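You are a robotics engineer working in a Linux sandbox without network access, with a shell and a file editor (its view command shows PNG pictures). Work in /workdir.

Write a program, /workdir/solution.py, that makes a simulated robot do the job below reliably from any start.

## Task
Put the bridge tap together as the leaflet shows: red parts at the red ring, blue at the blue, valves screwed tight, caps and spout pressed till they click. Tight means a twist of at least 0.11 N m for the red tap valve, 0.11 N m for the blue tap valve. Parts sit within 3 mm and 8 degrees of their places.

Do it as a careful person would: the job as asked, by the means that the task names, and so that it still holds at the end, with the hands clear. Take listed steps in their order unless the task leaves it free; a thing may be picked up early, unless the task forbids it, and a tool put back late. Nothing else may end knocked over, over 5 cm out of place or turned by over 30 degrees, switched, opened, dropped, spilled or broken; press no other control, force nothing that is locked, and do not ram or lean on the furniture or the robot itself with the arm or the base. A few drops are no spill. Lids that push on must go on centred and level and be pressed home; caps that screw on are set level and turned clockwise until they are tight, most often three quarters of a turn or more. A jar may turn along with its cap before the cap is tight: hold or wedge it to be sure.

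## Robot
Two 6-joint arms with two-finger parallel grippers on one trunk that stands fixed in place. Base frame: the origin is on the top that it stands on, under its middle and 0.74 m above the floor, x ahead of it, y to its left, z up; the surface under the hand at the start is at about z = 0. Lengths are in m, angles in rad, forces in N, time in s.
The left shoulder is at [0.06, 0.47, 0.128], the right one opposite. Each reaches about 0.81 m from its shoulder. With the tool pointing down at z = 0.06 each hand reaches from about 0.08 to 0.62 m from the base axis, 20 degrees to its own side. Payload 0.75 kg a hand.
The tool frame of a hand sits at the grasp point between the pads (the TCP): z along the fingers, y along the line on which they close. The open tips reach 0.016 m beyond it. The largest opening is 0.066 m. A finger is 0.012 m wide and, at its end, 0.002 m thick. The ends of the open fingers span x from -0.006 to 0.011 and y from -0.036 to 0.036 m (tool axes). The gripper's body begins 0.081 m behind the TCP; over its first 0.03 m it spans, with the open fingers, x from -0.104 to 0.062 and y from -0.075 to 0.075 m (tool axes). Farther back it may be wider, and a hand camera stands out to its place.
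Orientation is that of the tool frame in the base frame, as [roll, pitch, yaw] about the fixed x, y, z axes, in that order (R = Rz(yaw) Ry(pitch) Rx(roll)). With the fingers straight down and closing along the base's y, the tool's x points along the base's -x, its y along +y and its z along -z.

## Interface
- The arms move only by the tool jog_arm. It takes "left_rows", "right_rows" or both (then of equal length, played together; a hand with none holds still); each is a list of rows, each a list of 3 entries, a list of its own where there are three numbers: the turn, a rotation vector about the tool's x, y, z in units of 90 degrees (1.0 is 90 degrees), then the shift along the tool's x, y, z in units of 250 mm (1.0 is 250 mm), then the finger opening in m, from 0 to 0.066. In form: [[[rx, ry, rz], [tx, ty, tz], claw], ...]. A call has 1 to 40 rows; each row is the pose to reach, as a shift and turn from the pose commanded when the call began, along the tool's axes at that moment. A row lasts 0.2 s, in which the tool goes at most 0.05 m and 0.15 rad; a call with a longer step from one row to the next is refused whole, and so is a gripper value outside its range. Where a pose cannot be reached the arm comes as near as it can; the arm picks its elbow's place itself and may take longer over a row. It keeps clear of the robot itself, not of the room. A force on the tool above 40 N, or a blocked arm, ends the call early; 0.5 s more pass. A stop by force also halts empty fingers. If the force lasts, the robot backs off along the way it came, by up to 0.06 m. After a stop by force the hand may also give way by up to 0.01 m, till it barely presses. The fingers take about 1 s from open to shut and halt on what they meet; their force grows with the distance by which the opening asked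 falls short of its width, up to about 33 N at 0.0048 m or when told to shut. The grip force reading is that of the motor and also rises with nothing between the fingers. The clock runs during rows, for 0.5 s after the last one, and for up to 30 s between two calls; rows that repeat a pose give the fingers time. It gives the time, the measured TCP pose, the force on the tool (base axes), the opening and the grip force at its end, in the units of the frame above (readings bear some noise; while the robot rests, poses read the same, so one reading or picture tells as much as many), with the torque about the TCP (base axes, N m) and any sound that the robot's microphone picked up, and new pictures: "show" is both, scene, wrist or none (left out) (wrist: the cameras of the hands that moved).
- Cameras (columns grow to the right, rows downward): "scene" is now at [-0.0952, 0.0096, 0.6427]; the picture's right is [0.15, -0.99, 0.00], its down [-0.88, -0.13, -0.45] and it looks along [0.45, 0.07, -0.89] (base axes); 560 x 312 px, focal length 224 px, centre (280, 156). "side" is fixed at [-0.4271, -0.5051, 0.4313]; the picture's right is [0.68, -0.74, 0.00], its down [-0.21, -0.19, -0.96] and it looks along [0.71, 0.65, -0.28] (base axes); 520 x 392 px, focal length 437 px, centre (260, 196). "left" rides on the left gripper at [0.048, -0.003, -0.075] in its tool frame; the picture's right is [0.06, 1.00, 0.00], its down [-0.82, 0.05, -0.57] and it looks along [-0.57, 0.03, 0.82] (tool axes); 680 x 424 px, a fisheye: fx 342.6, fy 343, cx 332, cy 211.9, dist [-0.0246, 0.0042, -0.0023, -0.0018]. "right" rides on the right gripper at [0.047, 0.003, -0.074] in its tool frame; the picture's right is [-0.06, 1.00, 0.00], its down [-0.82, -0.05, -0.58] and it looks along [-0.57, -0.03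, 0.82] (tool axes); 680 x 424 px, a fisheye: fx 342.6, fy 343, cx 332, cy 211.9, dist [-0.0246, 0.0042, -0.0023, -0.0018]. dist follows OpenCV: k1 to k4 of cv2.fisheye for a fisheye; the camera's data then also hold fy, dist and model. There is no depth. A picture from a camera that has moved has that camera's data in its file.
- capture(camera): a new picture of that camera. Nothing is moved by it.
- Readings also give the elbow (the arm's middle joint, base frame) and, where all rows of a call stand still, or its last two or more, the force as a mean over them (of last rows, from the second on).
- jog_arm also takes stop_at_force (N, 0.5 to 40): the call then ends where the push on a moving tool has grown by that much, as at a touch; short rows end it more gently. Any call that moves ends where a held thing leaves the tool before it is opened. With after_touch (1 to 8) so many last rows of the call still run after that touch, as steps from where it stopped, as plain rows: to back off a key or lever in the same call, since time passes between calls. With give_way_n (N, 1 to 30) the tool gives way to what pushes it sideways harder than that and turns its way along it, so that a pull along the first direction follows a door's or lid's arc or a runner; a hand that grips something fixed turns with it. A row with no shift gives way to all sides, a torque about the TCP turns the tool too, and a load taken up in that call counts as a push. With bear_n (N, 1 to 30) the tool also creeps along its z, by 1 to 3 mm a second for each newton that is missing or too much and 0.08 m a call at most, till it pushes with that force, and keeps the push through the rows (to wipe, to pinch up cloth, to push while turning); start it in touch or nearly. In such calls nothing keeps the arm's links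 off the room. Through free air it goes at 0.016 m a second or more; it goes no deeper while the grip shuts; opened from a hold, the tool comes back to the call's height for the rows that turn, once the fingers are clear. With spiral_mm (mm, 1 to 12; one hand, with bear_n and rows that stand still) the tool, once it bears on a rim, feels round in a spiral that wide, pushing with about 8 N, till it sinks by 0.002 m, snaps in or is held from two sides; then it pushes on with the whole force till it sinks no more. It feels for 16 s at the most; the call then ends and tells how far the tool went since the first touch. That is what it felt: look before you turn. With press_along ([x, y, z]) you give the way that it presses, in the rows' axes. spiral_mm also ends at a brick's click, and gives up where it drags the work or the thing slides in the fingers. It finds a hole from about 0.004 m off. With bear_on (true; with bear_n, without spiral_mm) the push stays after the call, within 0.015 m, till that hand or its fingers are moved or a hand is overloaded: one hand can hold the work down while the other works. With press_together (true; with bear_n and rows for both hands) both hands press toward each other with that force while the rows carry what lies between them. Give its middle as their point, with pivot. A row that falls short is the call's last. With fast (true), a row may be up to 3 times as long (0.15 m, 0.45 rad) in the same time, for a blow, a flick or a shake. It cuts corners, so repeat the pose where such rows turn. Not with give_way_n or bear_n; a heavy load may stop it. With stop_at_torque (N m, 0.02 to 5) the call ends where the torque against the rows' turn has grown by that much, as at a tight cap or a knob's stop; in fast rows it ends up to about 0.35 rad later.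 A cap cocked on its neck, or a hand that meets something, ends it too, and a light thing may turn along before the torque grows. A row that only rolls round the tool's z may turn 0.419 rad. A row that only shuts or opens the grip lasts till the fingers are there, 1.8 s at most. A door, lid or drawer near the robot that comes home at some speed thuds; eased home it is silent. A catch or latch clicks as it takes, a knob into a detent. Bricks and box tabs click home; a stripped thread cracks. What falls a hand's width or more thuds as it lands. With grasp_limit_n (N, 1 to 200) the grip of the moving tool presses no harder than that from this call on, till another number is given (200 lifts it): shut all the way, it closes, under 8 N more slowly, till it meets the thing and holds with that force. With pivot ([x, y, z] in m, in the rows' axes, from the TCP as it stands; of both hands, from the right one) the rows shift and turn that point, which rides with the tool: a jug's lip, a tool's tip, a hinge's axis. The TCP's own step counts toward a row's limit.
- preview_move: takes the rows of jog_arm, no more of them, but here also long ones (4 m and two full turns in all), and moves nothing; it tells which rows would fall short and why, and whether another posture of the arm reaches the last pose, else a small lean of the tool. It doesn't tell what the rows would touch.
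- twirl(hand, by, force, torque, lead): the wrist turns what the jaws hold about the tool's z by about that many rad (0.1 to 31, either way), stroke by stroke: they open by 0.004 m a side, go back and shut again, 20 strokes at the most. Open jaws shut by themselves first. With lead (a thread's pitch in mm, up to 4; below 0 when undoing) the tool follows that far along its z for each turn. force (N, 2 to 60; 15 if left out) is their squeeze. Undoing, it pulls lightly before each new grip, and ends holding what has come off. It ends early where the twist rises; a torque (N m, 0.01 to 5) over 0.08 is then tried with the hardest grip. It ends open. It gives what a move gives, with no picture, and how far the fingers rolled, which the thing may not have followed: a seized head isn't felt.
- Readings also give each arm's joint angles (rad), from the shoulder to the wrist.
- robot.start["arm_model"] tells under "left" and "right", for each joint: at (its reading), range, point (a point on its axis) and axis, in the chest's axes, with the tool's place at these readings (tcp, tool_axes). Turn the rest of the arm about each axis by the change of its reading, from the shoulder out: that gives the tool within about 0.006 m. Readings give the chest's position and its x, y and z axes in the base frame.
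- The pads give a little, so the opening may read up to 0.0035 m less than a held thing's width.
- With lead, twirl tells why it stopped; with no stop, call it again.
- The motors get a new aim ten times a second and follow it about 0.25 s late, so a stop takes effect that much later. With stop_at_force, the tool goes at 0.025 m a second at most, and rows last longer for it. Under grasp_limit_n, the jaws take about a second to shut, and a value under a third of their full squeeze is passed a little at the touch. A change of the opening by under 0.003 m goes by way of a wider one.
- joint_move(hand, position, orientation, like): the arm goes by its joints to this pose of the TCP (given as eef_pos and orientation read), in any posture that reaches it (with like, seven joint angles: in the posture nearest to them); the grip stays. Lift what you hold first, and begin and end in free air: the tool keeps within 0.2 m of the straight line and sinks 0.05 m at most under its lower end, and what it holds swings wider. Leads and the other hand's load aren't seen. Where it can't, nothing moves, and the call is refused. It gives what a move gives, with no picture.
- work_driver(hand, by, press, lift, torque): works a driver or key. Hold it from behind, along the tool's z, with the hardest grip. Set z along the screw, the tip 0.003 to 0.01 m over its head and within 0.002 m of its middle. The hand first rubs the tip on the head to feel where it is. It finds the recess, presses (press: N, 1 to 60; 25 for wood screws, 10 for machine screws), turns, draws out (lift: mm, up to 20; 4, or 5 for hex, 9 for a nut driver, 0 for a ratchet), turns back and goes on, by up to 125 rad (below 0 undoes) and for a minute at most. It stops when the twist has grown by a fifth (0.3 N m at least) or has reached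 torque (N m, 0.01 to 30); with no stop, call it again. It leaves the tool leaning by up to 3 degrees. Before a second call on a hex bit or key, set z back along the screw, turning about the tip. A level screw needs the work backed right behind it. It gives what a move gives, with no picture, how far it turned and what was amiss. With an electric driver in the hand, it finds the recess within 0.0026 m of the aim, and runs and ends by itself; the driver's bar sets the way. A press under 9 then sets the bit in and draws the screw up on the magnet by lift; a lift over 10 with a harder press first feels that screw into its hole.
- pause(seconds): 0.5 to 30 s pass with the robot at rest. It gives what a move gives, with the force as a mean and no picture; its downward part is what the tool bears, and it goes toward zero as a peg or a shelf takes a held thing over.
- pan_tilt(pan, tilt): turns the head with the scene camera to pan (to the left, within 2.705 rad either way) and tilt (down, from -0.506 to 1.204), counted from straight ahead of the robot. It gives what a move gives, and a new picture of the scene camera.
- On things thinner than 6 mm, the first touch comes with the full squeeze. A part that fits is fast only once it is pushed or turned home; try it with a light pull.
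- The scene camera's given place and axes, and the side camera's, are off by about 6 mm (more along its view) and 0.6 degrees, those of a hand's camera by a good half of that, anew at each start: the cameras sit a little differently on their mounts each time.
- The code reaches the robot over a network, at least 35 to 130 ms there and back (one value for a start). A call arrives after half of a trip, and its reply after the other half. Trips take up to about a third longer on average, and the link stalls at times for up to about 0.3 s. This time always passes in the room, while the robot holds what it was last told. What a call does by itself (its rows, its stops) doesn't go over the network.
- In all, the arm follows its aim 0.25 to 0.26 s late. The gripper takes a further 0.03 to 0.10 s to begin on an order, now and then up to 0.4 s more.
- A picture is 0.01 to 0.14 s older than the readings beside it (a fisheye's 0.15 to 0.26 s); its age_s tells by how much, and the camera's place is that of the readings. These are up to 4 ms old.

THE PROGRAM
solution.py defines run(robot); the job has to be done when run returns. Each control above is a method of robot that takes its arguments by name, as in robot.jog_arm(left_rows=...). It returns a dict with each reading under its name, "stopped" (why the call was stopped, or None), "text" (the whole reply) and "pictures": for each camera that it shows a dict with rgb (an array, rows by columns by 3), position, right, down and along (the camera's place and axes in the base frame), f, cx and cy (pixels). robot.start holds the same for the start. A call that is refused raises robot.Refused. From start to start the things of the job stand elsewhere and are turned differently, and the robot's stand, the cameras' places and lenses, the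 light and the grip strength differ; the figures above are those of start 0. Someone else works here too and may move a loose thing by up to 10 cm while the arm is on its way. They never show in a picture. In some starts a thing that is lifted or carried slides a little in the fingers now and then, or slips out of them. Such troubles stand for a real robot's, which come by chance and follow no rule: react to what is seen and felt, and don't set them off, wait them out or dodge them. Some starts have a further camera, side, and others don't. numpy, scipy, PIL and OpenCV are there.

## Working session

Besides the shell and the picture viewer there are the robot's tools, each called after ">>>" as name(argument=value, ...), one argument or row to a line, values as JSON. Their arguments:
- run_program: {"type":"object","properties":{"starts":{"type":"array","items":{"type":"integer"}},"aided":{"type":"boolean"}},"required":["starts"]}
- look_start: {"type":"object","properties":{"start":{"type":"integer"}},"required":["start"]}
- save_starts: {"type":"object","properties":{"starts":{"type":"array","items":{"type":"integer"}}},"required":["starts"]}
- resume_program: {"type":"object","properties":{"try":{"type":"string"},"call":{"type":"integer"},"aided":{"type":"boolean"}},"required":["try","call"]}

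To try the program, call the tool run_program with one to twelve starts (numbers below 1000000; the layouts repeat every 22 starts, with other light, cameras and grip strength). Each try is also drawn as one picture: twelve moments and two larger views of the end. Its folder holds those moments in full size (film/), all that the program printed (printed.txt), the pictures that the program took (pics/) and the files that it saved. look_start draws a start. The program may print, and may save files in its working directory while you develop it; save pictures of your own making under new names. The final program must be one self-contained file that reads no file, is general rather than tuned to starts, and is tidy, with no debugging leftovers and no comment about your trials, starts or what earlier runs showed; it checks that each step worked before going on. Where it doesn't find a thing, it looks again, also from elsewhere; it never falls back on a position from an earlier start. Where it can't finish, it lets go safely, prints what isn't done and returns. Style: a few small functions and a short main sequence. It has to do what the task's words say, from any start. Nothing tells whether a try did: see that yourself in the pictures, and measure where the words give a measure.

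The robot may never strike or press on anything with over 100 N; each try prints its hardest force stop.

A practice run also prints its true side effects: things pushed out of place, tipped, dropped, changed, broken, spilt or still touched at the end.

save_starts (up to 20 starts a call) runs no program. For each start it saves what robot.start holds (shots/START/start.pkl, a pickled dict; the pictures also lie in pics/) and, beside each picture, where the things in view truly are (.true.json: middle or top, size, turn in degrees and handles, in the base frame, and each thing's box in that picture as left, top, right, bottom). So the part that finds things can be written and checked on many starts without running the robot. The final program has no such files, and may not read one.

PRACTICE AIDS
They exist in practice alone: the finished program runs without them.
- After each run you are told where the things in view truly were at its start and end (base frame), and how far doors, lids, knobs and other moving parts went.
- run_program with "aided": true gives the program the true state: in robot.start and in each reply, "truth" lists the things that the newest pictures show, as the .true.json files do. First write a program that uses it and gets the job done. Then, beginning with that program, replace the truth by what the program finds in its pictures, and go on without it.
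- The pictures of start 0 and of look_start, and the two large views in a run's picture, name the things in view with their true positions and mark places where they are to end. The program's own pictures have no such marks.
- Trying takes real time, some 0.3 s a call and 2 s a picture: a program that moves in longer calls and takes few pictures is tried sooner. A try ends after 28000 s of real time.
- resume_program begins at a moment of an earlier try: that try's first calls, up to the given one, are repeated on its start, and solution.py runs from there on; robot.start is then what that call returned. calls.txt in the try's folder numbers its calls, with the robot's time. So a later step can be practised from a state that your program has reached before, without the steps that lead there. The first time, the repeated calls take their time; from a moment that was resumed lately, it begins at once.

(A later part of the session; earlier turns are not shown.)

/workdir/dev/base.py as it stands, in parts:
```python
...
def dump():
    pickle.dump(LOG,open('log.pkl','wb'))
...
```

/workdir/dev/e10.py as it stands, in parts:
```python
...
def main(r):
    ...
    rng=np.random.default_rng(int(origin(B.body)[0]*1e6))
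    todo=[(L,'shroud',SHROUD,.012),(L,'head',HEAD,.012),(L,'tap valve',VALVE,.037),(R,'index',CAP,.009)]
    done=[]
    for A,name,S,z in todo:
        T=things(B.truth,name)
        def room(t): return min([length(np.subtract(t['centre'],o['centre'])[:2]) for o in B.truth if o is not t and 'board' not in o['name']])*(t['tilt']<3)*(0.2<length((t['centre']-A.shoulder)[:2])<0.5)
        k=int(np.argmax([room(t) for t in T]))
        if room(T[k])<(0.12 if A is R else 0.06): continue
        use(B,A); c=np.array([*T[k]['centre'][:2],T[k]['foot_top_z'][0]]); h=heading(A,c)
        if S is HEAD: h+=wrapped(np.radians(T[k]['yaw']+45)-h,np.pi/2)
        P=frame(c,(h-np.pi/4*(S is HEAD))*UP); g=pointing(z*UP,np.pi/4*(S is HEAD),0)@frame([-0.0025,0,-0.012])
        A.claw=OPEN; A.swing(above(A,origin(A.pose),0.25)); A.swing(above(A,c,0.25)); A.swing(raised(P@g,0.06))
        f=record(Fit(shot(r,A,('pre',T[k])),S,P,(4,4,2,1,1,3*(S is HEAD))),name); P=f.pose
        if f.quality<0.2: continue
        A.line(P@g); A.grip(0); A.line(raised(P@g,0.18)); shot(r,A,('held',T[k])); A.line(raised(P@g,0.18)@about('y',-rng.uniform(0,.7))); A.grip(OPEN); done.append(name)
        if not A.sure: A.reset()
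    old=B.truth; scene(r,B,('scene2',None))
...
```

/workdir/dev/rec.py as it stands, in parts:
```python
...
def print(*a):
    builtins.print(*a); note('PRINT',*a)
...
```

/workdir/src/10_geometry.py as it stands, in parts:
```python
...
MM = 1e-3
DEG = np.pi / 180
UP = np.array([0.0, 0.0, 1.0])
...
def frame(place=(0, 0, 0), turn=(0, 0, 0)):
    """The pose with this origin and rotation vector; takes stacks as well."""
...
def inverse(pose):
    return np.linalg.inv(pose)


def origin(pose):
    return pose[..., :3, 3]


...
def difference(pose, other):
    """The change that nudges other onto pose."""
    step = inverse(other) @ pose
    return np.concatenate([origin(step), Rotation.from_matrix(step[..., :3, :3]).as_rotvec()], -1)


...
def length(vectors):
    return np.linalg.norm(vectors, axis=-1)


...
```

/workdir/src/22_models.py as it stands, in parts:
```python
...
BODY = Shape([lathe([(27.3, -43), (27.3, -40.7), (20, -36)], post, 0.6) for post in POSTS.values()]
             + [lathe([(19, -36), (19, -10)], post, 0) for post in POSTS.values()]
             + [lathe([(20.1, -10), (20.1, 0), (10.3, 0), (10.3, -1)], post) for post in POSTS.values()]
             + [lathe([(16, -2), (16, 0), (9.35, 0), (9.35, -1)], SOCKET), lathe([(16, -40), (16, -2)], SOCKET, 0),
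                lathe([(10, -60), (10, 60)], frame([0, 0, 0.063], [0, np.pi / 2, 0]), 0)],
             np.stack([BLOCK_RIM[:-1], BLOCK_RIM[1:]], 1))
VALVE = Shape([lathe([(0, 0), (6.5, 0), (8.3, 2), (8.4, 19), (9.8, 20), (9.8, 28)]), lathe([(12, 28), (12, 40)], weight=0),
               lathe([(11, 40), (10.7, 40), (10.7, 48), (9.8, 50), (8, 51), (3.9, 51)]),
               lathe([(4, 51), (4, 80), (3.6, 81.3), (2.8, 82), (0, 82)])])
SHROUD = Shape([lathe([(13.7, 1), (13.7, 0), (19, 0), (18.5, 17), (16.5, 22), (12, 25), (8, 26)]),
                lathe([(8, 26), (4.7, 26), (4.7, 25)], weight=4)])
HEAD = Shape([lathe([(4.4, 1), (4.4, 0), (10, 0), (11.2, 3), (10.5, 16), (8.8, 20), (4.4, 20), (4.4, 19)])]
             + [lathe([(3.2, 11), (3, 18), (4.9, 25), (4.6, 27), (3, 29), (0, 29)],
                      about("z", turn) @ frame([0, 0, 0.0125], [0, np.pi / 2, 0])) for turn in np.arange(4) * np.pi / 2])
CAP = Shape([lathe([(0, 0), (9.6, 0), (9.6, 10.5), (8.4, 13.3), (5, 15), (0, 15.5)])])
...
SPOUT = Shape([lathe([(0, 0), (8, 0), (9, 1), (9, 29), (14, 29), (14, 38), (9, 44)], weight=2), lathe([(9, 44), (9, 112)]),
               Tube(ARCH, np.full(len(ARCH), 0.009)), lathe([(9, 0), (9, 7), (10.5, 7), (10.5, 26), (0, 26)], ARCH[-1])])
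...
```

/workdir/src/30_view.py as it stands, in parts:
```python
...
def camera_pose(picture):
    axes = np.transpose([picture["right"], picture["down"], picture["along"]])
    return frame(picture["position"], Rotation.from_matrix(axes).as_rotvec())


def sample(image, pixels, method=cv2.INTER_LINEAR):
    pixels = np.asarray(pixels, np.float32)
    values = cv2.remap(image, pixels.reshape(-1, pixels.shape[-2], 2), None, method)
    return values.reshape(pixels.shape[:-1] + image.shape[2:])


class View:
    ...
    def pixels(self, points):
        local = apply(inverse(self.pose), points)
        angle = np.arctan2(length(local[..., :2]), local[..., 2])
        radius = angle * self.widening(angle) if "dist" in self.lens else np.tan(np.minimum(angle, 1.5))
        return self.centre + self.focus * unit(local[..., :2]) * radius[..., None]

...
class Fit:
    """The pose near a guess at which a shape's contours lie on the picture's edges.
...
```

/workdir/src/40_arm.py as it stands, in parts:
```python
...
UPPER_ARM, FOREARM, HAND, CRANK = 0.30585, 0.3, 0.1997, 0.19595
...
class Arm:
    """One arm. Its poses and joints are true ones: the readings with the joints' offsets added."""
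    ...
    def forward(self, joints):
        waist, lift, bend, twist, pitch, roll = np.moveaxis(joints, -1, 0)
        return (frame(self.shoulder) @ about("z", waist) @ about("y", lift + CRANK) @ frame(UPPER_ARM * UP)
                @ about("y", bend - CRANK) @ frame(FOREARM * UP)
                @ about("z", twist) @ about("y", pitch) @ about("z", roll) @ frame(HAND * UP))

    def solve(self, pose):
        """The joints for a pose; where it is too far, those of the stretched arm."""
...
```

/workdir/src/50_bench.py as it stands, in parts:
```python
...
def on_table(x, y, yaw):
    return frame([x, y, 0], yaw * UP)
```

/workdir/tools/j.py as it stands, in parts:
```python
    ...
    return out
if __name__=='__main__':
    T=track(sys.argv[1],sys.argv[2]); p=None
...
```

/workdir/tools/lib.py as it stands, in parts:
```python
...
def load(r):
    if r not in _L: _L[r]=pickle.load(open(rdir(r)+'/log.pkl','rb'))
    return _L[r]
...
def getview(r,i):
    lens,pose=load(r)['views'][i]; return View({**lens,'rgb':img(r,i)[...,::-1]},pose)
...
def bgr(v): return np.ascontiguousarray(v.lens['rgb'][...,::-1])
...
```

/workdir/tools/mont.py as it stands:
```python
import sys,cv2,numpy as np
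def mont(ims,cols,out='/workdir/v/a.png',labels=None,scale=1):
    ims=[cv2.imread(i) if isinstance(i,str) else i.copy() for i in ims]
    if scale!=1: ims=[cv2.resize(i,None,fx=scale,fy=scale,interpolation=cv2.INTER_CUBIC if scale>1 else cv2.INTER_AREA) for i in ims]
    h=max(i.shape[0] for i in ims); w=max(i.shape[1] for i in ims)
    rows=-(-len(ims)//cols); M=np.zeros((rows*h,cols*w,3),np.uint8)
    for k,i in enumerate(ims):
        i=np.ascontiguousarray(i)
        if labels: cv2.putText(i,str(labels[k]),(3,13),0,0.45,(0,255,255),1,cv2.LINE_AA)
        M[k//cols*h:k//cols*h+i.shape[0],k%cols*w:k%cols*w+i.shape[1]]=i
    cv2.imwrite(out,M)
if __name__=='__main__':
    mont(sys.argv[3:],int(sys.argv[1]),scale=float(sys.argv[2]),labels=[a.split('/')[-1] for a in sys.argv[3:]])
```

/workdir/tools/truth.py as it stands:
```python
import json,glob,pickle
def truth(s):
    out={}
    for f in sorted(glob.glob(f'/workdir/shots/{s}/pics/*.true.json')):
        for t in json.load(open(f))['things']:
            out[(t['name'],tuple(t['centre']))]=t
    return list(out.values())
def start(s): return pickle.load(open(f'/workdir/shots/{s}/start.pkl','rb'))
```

View /workdir/v/a.png

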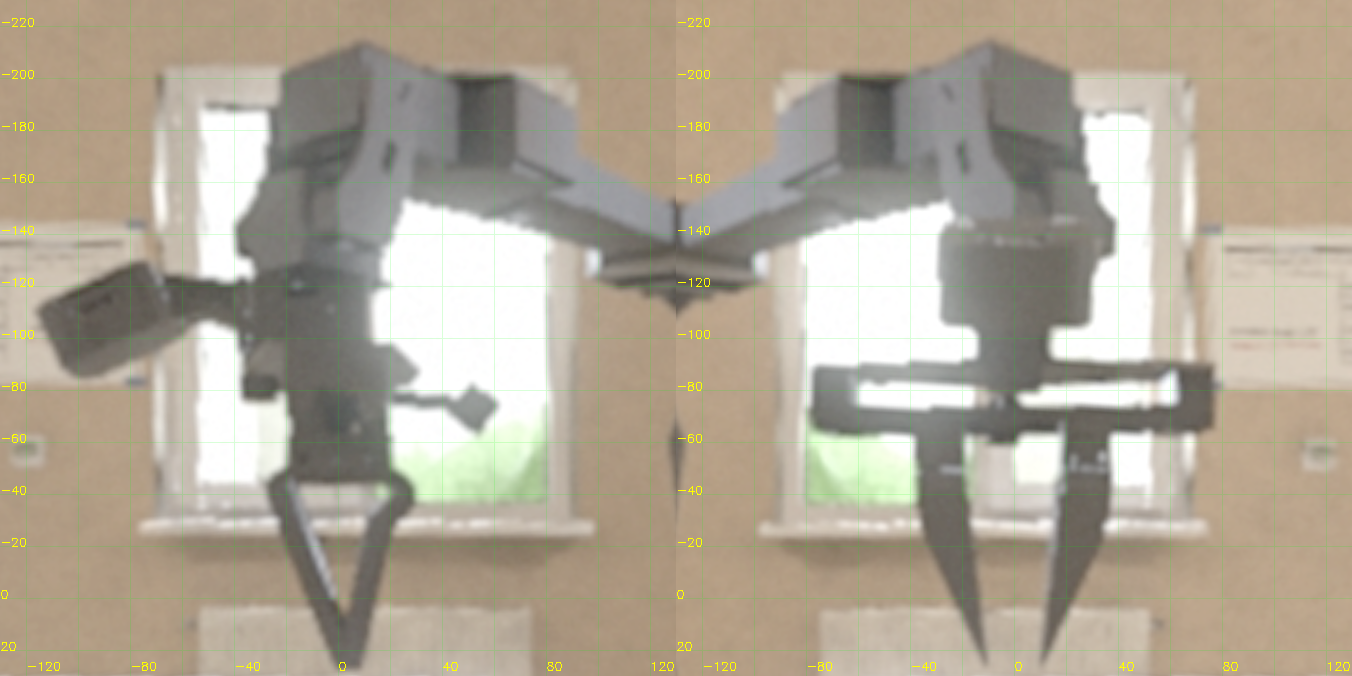

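View /workdir/v/b.png

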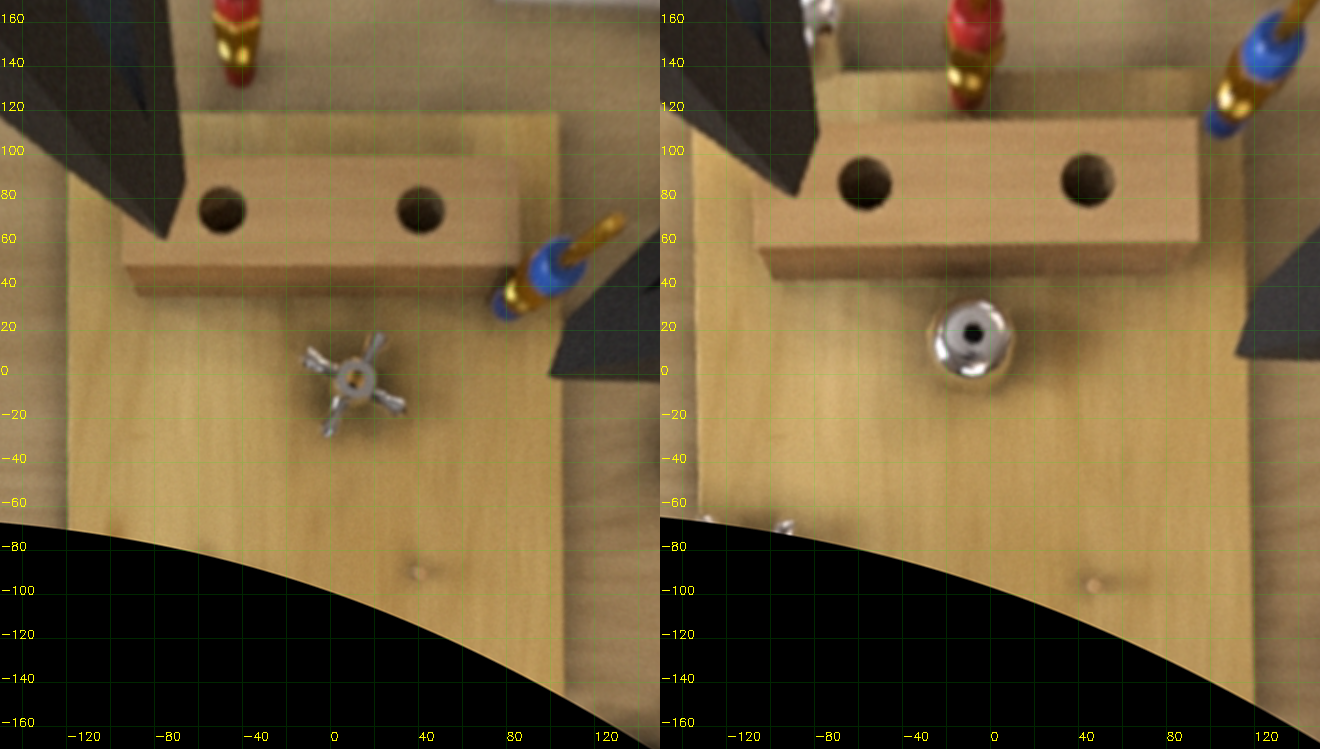

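```bash
cd /workdir/tools; cat > d1.py <<'E'
from lib import *
from multiprocessing import Pool
RUNS=[23,25,26,28,31,33,37,38,39,41,42,43]
def shape(t): return SHROUD if 'shroud' in t['name'] else HEAD if 'head' in t['name'] else CAP if 'index' in t['name'] else VALVE if 'valve' in t['name'] else SPOUT if 'spout' in t['name'] else None
def work(r):
    D=load(r); K=D['keep']; L=D['log']
    class R: start=L[0][2]
    arms={'L':Arm(R,'left'),'R':Arm(R,'right')}; obs=[]
    b=[t for t in L[0][2]['truth'] if 'body' in t['name']][0]; TB=on_table(*b['centre'][:2],np.radians(b['yaw']))
    def add(i,f,T,kind):
        A=arms[i[0]]; q=A.solve(camera_pose(f.view.lens)@inverse(A.given_mount))
        obs.append(dict(id=i,q=q,seen=K['mount']['LR'.index(i[0])]@inverse(f.view.pose)@f.pose,T=T,doubt=f.doubt,kind=kind,quality=f.quality))
    for f in D['fits']:
        if f['label']=='body': add(f['id'],Fit(getview(r,f['id']),BODY,f['pose'],(4,4,4,2,2,2)),TB,'body')
    for i,(l,t),TT in K['shots']:
        if l in('close','pre','dropped') and shape(t) and t['tilt']==0 and any(length(np.subtract(o['centre'],t['centre']))<0.002 for o in TT):
            S=shape(t); T=frame([*t['centre'][:2],t['foot_top_z'][0]],np.radians(t['yaw'])*UP)@frame([0,0.0535*(S is SPOUT),0]); v=getview(r,i)
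            y=2 if S in (HEAD,SPOUT) else 0.01
            f=Fit(v,S,T,(6,6,5,1,1,y)); f=Fit(v,S,f.pose,(5,5,10,2,2,y))
            if f.quality>0.3: add(i,f,T,t['name'].split()[-1])
    return obs
if __name__=='__main__':
    with Pool(2) as p: pickle.dump(dict(zip(RUNS,p.map(work,RUNS))),open('/workdir/v/obs.pkl','wb'))
E
export OMP_NUM_THREADS=1; time python3 d1.py
cat > d2.py <<'E'
from lib import *
O=pickle.load(open('/workdir/v/obs.pkl','rb'))
class R: start=load(23)['log'][0][2]
arms={'L':Arm(R,'left'),'R':Arm(R,'right')}
def model(A,q,p):
    a=q[1]+CRANK; b=q[1]+q[2]; hz=A.forward(q)[:3,2]; h=hz[0]*np.cos(q[0])+hz[1]*np.sin(q[0])
    out2=FOREARM*np.sin(b)+0.05*h; out=UPPER_ARM*np.sin(a)*1.4+out2
    return frame(p[9:12]*.1)@A.forward(q+p[:6]+np.array([0,p[6]*out,p[7]*out2,0,0,0]))@frame([p[8]*.1,0,0])
def res(A,obs,p,raw=False):
    out=[]
    for o in obs:
        P=model(A,o['q'],p)@o['seen']; d=difference(P,o['T'])
        if raw: out.append(np.r_[origin(P)-origin(o['T']),d[3:]]); continue
        C=o['doubt']+np.diag(np.r_[[.7*MM]*2,(1 if o['kind']=='body' else 3)*MM,[(0.3 if o['kind']=='body' else 5)*DEG]*3]**2)
        out.append(np.linalg.solve(np.linalg.cholesky(C),d))
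    return np.array(out)
for name,free in (('offsets',[]),('+lift',[6]),('+lift,bend',[6,7]),('+base',[9,10,11]),('+lift+base',[6,9,10,11])):
    tot=[];P=[];raw={}
    for r in O:
        for a in 'LR':
            obs=[o for o in O[r] if o['id'][0]==a]; idx=list(range(6))+free
            def full(x): p=np.zeros(12); p[idx]=x; return p
            s=least_squares(lambda x:np.r_[res(arms[a],obs,full(x)).ravel(),x/0.08],np.zeros(len(idx)),loss='soft_l1',f_scale=2)
            tot.append(s.cost); P.append(s.x)
            for o,d in zip(obs,res(arms[a],obs,full(s.x),True)): raw.setdefault(o['kind'],[]).append(d[:3]*1e3)
    P=np.array(P)[::2]*1e3; print(name,'cost',round(np.sum(tot)),'mean',P.mean(0).round(0),'sd',P.std(0).round(0))
    if name in('offsets','+lift'):
        for k,v in raw.items(): print('   ',k,len(v),np.median(v,0).round(1),(1.48*np.median(abs(v-np.median(v,0)),0)).round(1))
E
time python3 d2.py
```

```text
offsets cost 955 mean [  0.   7. -11.  15.  27.  18.] sd [11. 11. 14. 33. 25. 30.]
    body 96 [-0.4 -0.2  0.4] [0.8 1.  0.9]
    shroud 39 [ 0.4 -0.1 -7.8] [1.6 2.  7.6]
    head 32 [-0.3 -0.1 -0.9] [1.8 1.9 2.4]
    valve 30 [ 1.   0.4 -7.1] [1.3 2.3 2.8]
    cap 34 [ 1.7  1.7 -9.6] [1.5 1.5 4.4]
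    spout 12 [ 3.6  1.3 -1.9] [1.8 1.8 1.7]
+lift cost 927 mean [  0.   9. -12.  16.  27.  18.  -4.] sd [11. 20. 16. 33. 27. 30. 16.]
    body 96 [-0.4 -0.2  0.2] [0.7 1.  0.6]
    shroud 39 [ 0.3 -0.  -8. ] [1.9 2.2 8.1]
    head 32 [-0.3 -0.3 -0.8] [1.9 1.9 2. ]
    valve 30 [ 1.2  0.4 -7. ] [1.2 2.3 3. ]
    cap 34 [ 1.7  1.8 -9.4] [1.6 1.7 5.1]
    spout 12 [ 3.8  1.4 -2. ] [1.9 1.9 2. ]
+lift,bend cost 918 mean [  0.  10. -10.  16.  27.  18.  -4. -10.] sd [11. 19. 31. 33. 26. 30. 14. 66.]
+base cost 530 mean [-4. 10.  8. 14. 11. 14. 34. -7. 77.] sd [11.  5.  6. 33. 22. 30. 37. 13. 18.]
+lift+base cost 517 mean [-4.  8.  9. 15. 10. 14.  3. 34. -7. 76.] sd [11.  8.  7. 33. 22. 30.  6. 37. 13. 18.]
real	0m31.612s
user	0m57.888s
sys	0m1.487s

real	0m57.334s
user	0m57.251s
sys	0m0.052s
```

```bash
cd /workdir/tools; export OMP_NUM_THREADS=1; python3 - <<'E'
s=open('d2.py').read()
s=s.replace("@frame([p[8]*.1,0,0])","@frame([p[8]*.1,p[13]*.1,p[12]*.1])").replace("np.zeros(12)","np.zeros(16)")
s=s.replace("(('offsets',[]),('+lift',[6]),('+lift,bend',[6,7]),('+base',[9,10,11]),('+lift+base',[6,9,10,11]))","eval(sys.argv[1])").replace("if name in('offsets','+lift')","if 1")
s=s.replace("P=np.array(P)[::2]*1e3; print(name,'cost',round(np.sum(tot)),'mean',P.mean(0).round(0),'sd',P.std(0).round(0))","P=np.array(P)*1e3; print(name,'cost',round(np.sum(tot)),*[(P[i::2].mean(0).round(0).astype(int).tolist(),P[i::2].std(0).round(0).astype(int).tolist()) for i in (0,1)])")
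s=s.replace("for k,v in raw.items(): print('   ',k,len(v),np.median(v,0).round(1),(1.48*np.median(abs(v-np.median(v,0)),0)).round(1))","print(*[(k,np.median(v,0).round(1).tolist(),(1.48*np.median(abs(v-np.median(v,0)),0)).round(1).tolist()) for k,v in raw.items()])")
open('d2.py','w').write(s)
E
python3 d2.py "[('z',[11]),('toolz',[12]),('toolxyz',[8,13,12])]" > /tmp/a & python3 d2.py "[('base',[9,10,11]),('all',[6,8,9,10,11,12])]"; wait; cat /tmp/a; grep -h "fit fingers" ../runs/020*/out.txt | cut -c15-50 | paste - - 
```

```text
base cost 530 ([-4, 10, 8, 14, 11, 14, 34, -7, 77], [11, 5, 6, 33, 22, 30, 37, 13, 18]) ([-11, -3, 6, 12, -5, -4, -37, 12, 30], [13, 6, 10, 42, 19, 24, 36, 26, 24])
('body', [-0.1, -0.1, 0.3], [0.6, 0.8, 0.5]) ('shroud', [0.7, -0.4, -7.1], [1.4, 1.0, 7.2]) ('head', [0.1, -0.0, -0.0], [0.7, 0.8, 3.3]) ('valve', [0.9, -0.2, -5.7], [1.2, 0.6, 2.9]) ('cap', [0.5, 1.7, -8.6], [1.2, 1.5, 5.1]) ('spout', [2.3, 0.4, -1.1], [0.8, 0.9, 2.4])
all cost 476 ([-4, 9, 7, 14, 11, 14, 2, 5, 35, -7, 80, 3], [11, 8, 6, 33, 23, 30, 6, 7, 37, 14, 26, 18]) ([-11, -4, 6, 12, -5, -4, 3, 8, -33, 12, 42, 12], [14, 13, 14, 43, 19, 24, 20, 9, 39, 35, 25, 13])
('body', [-0.0, -0.1, 0.3], [0.5, 0.7, 0.5]) ('shroud', [0.7, -0.4, -6.9], [1.3, 1.0, 7.2]) ('head', [0.1, -0.1, 0.0], [0.8, 0.7, 3.6]) ('valve', [0.8, -0.2, -5.5], [1.2, 0.7, 2.7]) ('cap', [0.5, 1.6, -8.4], [1.3, 1.6, 4.5]) ('spout', [1.9, 0.3, -0.5], [1.4, 0.8, 1.7])
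z cost 893 ([0, 15, -5, 16, 17, 18, 60], [12, 9, 19, 34, 33, 30, 43]) ([-4, -5, 8, 14, -5, 2, 29], [13, 11, 10, 39, 18, 23, 31])
('body', [-0.4, -0.3, 0.4], [0.7, 0.8, 0.8]) ('shroud', [0.0, 0.0, -6.4], [1.6, 1.8, 7.0]) ('head', [-0.6, 0.1, 0.6], [1.5, 1.9, 2.9]) ('valve', [0.7, 0.4, -5.6], [1.6, 2.4, 2.3]) ('cap', [1.7, 1.6, -9.3], [1.7, 2.0, 4.9]) ('spout', [3.7, 1.3, -1.6], [1.7, 1.7, 1.1])
toolz cost 917 ([0, 13, -8, 15, 21, 18, -41], [12, 12, 13, 33, 25, 30, 21]) ([-4, -7, 5, 14, -1, 2, -4], [13, 11, 8, 40, 17, 23, 17])
('body', [-0.4, -0.3, 0.4], [0.8, 0.9, 0.9]) ('shroud', [0.1, 0.1, -6.6], [1.9, 2.0, 6.9]) ('head', [-0.5, -0.3, 0.5], [1.6, 1.8, 3.2]) ('valve', [0.9, 0.4, -5.8], [1.4, 2.4, 2.6]) ('cap', [1.7, 1.7, -9.9], [1.6, 1.4, 4.6]) ('spout', [3.8, 1.4, -2.0], [1.7, 1.8, 1.7])
toolxyz cost 863 ([1, 14, -9, 16, 21, 18, 3, -2, -42], [11, 12, 14, 34, 25, 30, 7, 7, 21]) ([-5, -5, 2, 13, -1, 2, 8, 3, -6], [13, 12, 9, 40, 17, 23, 8, 8, 19])
('body', [-0.3, -0.2, 0.4], [0.5, 0.7, 1.0]) ('shroud', [0.2, 0.1, -6.5], [1.8, 2.0, 6.5]) ('head', [-0.6, -0.1, 0.6], [1.8, 1.6, 3.4]) ('valve', [0.9, 0.4, -5.8], [1.5, 2.4, 2.7]) ('cap', [1.6, 1.6, -9.8], [1.7, 1.3, 4.7]) ('spout', [3.7, 1.4, -1.3], [1.6, 1.8, 1.9])
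 L1 q0.84 [ 2.4 -2.  -2.4] r[ 0.3 -0	 R1 q0.81 [ 2.1  2.2 -3. ] r[ 0.3  0
 L1 q0.79 [-4.2 -3.8  5.9] r[-0.2 -0	 R1 q0.87 [ 1.7 -0.6 -0.8] r[-0.1  0
 L1 q0.86 [ 3.8  3.6 -3.7] r[ 0.3 -0	 R1 q0.85 [ 4.  -3.4 -1.4] r[ 0.2 -0
 L1 q0.84 [2.2 3.3 3.2] r[ 0.1 -0.2 	 R1 q0.84 [-0.9 -0.   1.1] r[ 0.  -0
 L1 q0.78 [0.4 3.8 3.4] r[ 0.3 -0.3 	 R1 q0.85 [ 0.1  0.1 -4.4] r[-0.2 -0
 L1 q0.86 [-2.4  0.1  2.2] r[-0.2 -0	 R1 q0.75 [-1.4  0.7  3.4] r[ 0.1 -0
 L1 q0.84 [ 5.3  1.3 -2.2] r[ 0.3 -0	 R1 q0.75 [ 2.5 -1.3 -0.3] r[ 0.  -0
 L1 q0.79 [-0.8 -0.9  2.2] r[-0.  -0	 R1 q0.83 [ 5.2 -2.  -7.8] r[ 0.   0
 L1 q0.87 [ 1.5 -1.6 -2.7] r[-0.1  0	 R1 q0.84 [ 5.5  0.7 -6.3] r[-0.2 -0
 L1 q0.82 [ 2.   1.1 -0.2] r[ 0.3 -0	 R1 q0.84 [0.4 0.1 0.3] r[ 0.1  0.  
```

```bash
cd /workdir/tools; cat > d3.py <<'E'
from lib import *
ims=[]
for r in (23,33,39,43):
    i=load(r)['keep']['shots'][0][0]; v=getview(r,i)
    c=np.log(cv2.GaussianBlur(v.rgb,(0,0),1.0)+0.1); t=np.dstack([c[...,0]-c[...,1],c[...,0]-c[...,2]])
    G=np.dstack(np.meshgrid(np.linspace(.1,.5,40),np.linspace(-.4,.4,40),[0])); m=np.median(sample(t,v.pixels(G)).reshape(-1,2),0); t-=m; print(m)
    o=np.clip(np.dstack([-t[...,1]*2,-t[...,1]*2*(t[...,1]<-.2),t[...,0]*2])*255,0,255).astype(np.uint8)
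    ims+=[bgr(v),o]
mont(ims,2,scale=1.25)
E
python3 d3.py; python3 -c "
from truth import *
print([t for t in truth(0) if 'leaf' in t['name']])"
```

```text
[0.22 0.58]
[0.2 0.5]
[0.21 0.55]
[0.22 0.58]
[{'name': 'bridge tap leaflet', 'centre': [0.607, 0.0, 0.133], 'size': [0.42, 0.193, 0.265], 'yaw': -90.0, 'tilt': 0, 'foot_top_z': [0.0, 0.265], 'box': [301, 127, 475, 267]}]
```

View /workdir/v/a.png

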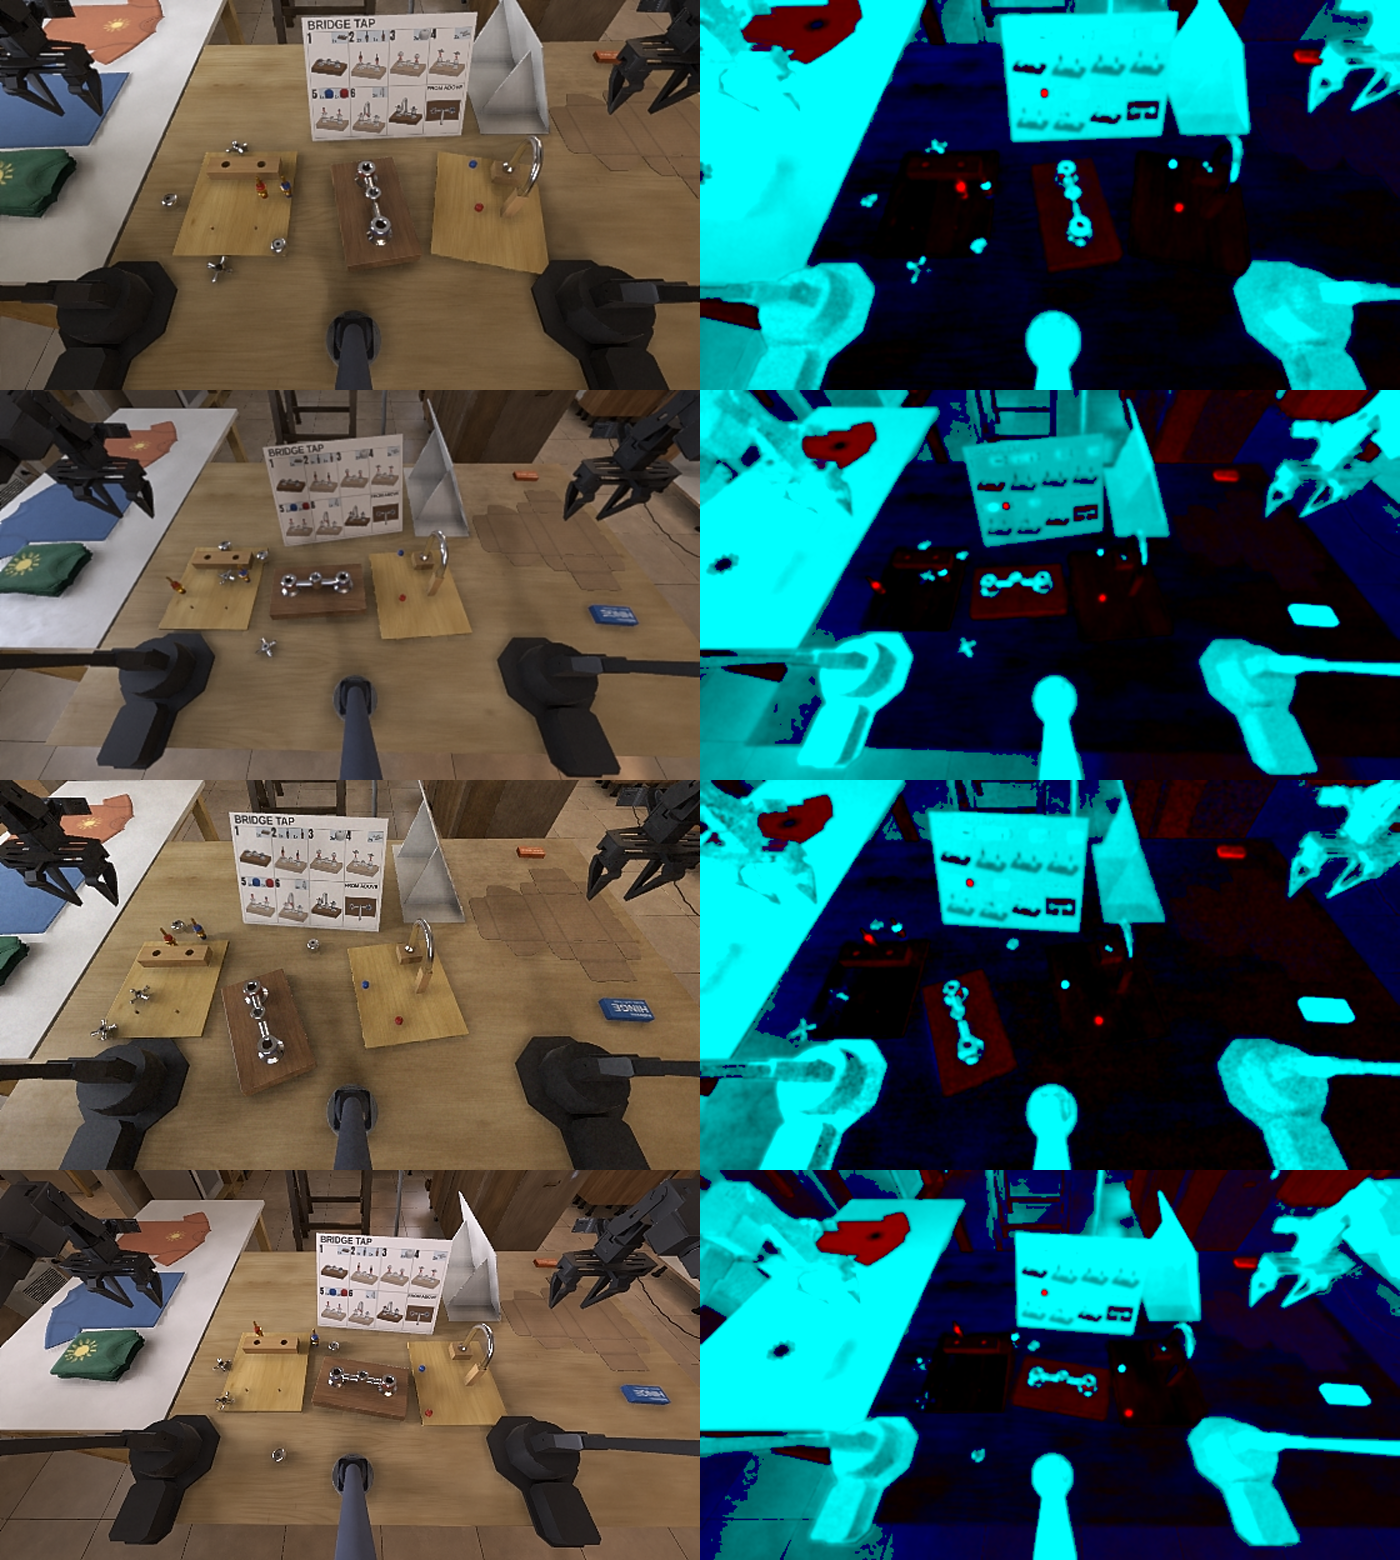

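```bash
cd /workdir && ls && ls src dev tools && wc -l src/* dev/* && cat tools/build.sh && cat src/10_geometry.py src/20_shapes.py
```

```text
__pycache__
dev
pics
runs
shots
solution.py
src
start0
tools
v
dev:
aid.py
base.py
e1.py
e10.py
e2.py
e3.py
e4.py
e5.py
e6.py
e7.py
e8.py
e9.py
mech.py
rec.py

src:
10_geometry.py
20_shapes.py
22_models.py
30_view.py
40_arm.py
50_bench.py

tools:
a1.py
a10.py
a2.py
a3.py
a4.py
a5.py
a6.py
a7.py
a8.py
a9.py
ak.py
b1.py
b2.py
b3.py
build.sh
c1.py
c2.py
c3.py
c4.py
c5.py
c6.py
cam.py
d1.py
d2.py
d3.py
fit.py
fits.py
j.py
kin.py
lib.py
mont.py
o.sh
peck.py
pics.py
truth.py
   79 src/10_geometry.py
   65 src/20_shapes.py
   42 src/22_models.py
  125 src/30_view.py
  138 src/40_arm.py
   37 src/50_bench.py
   40 dev/aid.py
   55 dev/base.py
   21 dev/e1.py
   48 dev/e10.py
   30 dev/e2.py
   17 dev/e3.py
   17 dev/e4.py
   16 dev/e5.py
   15 dev/e6.py
   28 dev/e7.py
   12 dev/e8.py
   52 dev/e9.py
   75 dev/mech.py
   47 dev/rec.py
  959 total
#!/bin/bash
cd /workdir; cat src/*.py "$@" > solution.py; python3 -m py_compile solution.py
import itertools

import cv2
import numpy as np
from scipy import ndimage
from scipy.optimize import least_squares
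from scipy.spatial.transform import Rotation

MM = 1e-3
DEG = np.pi / 180
UP = np.array([0.0, 0.0, 1.0])


class Trouble(Exception):
    """A step did not work out."""


# ---------------------------------------------------------------- poses (4 x 4 matrices)

def frame(place=(0, 0, 0), turn=(0, 0, 0)):
    """The pose with this origin and rotation vector; takes stacks as well."""
    place, turn = np.broadcast_arrays(np.asarray(place, float), np.asarray(turn, float))
    pose = np.zeros(place.shape[:-1] + (4, 4))
    pose[..., :3, :3] = Rotation.from_rotvec(turn.reshape(-1, 3).copy()).as_matrix().reshape(place.shape + (3,))
    pose[..., :3, 3], pose[..., 3, 3] = place, 1
    return pose


def about(axis, angle):
    return frame(turn=np.multiply.outer(angle, np.eye(3)["xyz".index(axis)]))


def inverse(pose):
    return np.linalg.inv(pose)


def origin(pose):
    return pose[..., :3, 3]


def apply(pose, points):
    return np.asarray(points) @ pose[:3, :3].T + pose[:3, 3]


def nudged(pose, change, pivot=None):
    """The pose shifted by change[:3] and turned by change[3:], in its own axes or the pivot's."""
    step = frame(change[..., :3], change[..., 3:])
    return pose @ step if pivot is None else pivot @ step @ inverse(pivot) @ pose


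def difference(pose, other):
    """The change that nudges other onto pose."""
    step = inverse(other) @ pose
    return np.concatenate([origin(step), Rotation.from_matrix(step[..., :3, :3]).as_rotvec()], -1)


def raised(pose, height):
    return frame(np.multiply.outer(height, UP)) @ pose


def length(vectors):
    return np.linalg.norm(vectors, axis=-1)


def unit(vectors):
    return vectors / (length(vectors)[..., None] + 1e-12)


def bearing(vector):
    return np.arctan2(vector[..., 1], vector[..., 0])


def lean(pose):
    """The angle between a pose's z axis and the vertical."""
    return np.arccos(np.clip(pose[..., 2, 2], -1, 1))


def wrapped(angle, period=2 * np.pi):
    return (angle + period / 2) % period - period / 2


# ---------------------------------------------------------------- shapes of the things (mm)

class Tube:
    """A surface through a run of rings, each given by its pose and radius."""

    def __init__(self, poses, radii, weight=1.0):
        self.poses, self.radii, self.weight = poses, radii, weight
        spokes = about("z", np.linspace(0, 2 * np.pi, 41))[:, :3, 0]
        self.grid = origin(poses)[:, None] + radii[:, None, None] * np.einsum("kij,nj->kni", poses[:, :3, :3], spokes)
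        self.normals = np.cross(self.grid[1:, 1:] - self.grid[:-1, :-1], self.grid[1:, :-1] - self.grid[:-1, 1:])
        course = unit(np.diff(self.grid[:, 0], axis=0))
        self.sharp = (course[1:] * course[:-1]).sum(1) < 0.75

    def moved(self, pose):
        return Tube(pose @ self.poses, self.radii, self.weight)

    def outline(self, eye):
        """The mesh's edges that are silhouettes or creases from there."""
        grid = self.grid
        front = ((eye - grid[1:, 1:]) * self.normals).sum(-1) > 0
        along = front != np.roll(front, 1, axis=1)
        around = (front[1:] != front[:-1]) | (front[1:] & self.sharp[:, None])
        return np.concatenate([np.stack([grid[:-1, :-1], grid[1:, :-1]], 2)[along],
                               np.stack([grid[1:-1, :-1], grid[1:-1, 1:]], 2)[around]])


class Shape:
    """Tubes and straight edges; the origin is under the middle of the foot."""

    def __init__(self, tubes, edges=np.zeros((0, 2, 3))):
        self.tubes, self.edges = tubes, edges
        self.discs = np.concatenate([tube.poses for tube in tubes])
        self.radii = np.concatenate([tube.radii for tube in tubes])
        self.cloud = np.concatenate([tube.grid[::2, :-1:5].reshape(-1, 3) for tube in tubes])
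        self.height = max(tube.grid[..., 2].max() for tube in tubes)

    def outline(self, eye):
        """Evenly spread points on the contours that show from there, and their directions."""
        pieces = [tube.outline(eye) for tube in self.tubes] + [self.edges]
        weights = np.repeat([tube.weight for tube in self.tubes] + [0.5], [len(piece) for piece in pieces])
        first, last = np.concatenate(pieces).transpose(1, 0, 2)
        run = np.r_[0, np.cumsum(weights * length(unit(last - eye) - unit(first - eye)))]
        count = int(np.clip(run[-1] / 0.008, 80, 450))
        share, index = np.modf(np.interp((np.arange(count) + 0.5) * run[-1] / count, run, np.arange(len(run))))
        course = (last - first)[index.astype(int)]
        points = first[index.astype(int)] + share[:, None] * course
        rays, axes, gaps = unit(eye - points), self.discs[:, :3, 2], origin(self.discs) - points[:, None]
        reach = (gaps * axes).sum(-1) / (rays @ axes.T + 1e-9)
        hidden = ((reach > MM) & (length(rays[:, None] * reach[..., None] - gaps) < self.radii - 0.2 * MM)).any(1)
        return points[~hidden], unit(course[~hidden])


def polyline(corners, step):
    """Points along the corners, at most a step apart."""
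    corners = np.asarray(corners, float)
    legs = [np.linspace(a, b, int(length(b - a) / step) + 1, endpoint=False) for a, b in zip(corners, corners[1:])]
    return np.concatenate(legs + [corners[-1:]])


def lathe(profile, pose=np.eye(4), weight=1.0):
    """A turned piece from its (radius, height) pairs."""
    radii, heights = polyline(profile, 4).T * MM
    return Tube(pose @ frame(np.outer(heights, UP)), radii, weight)
```

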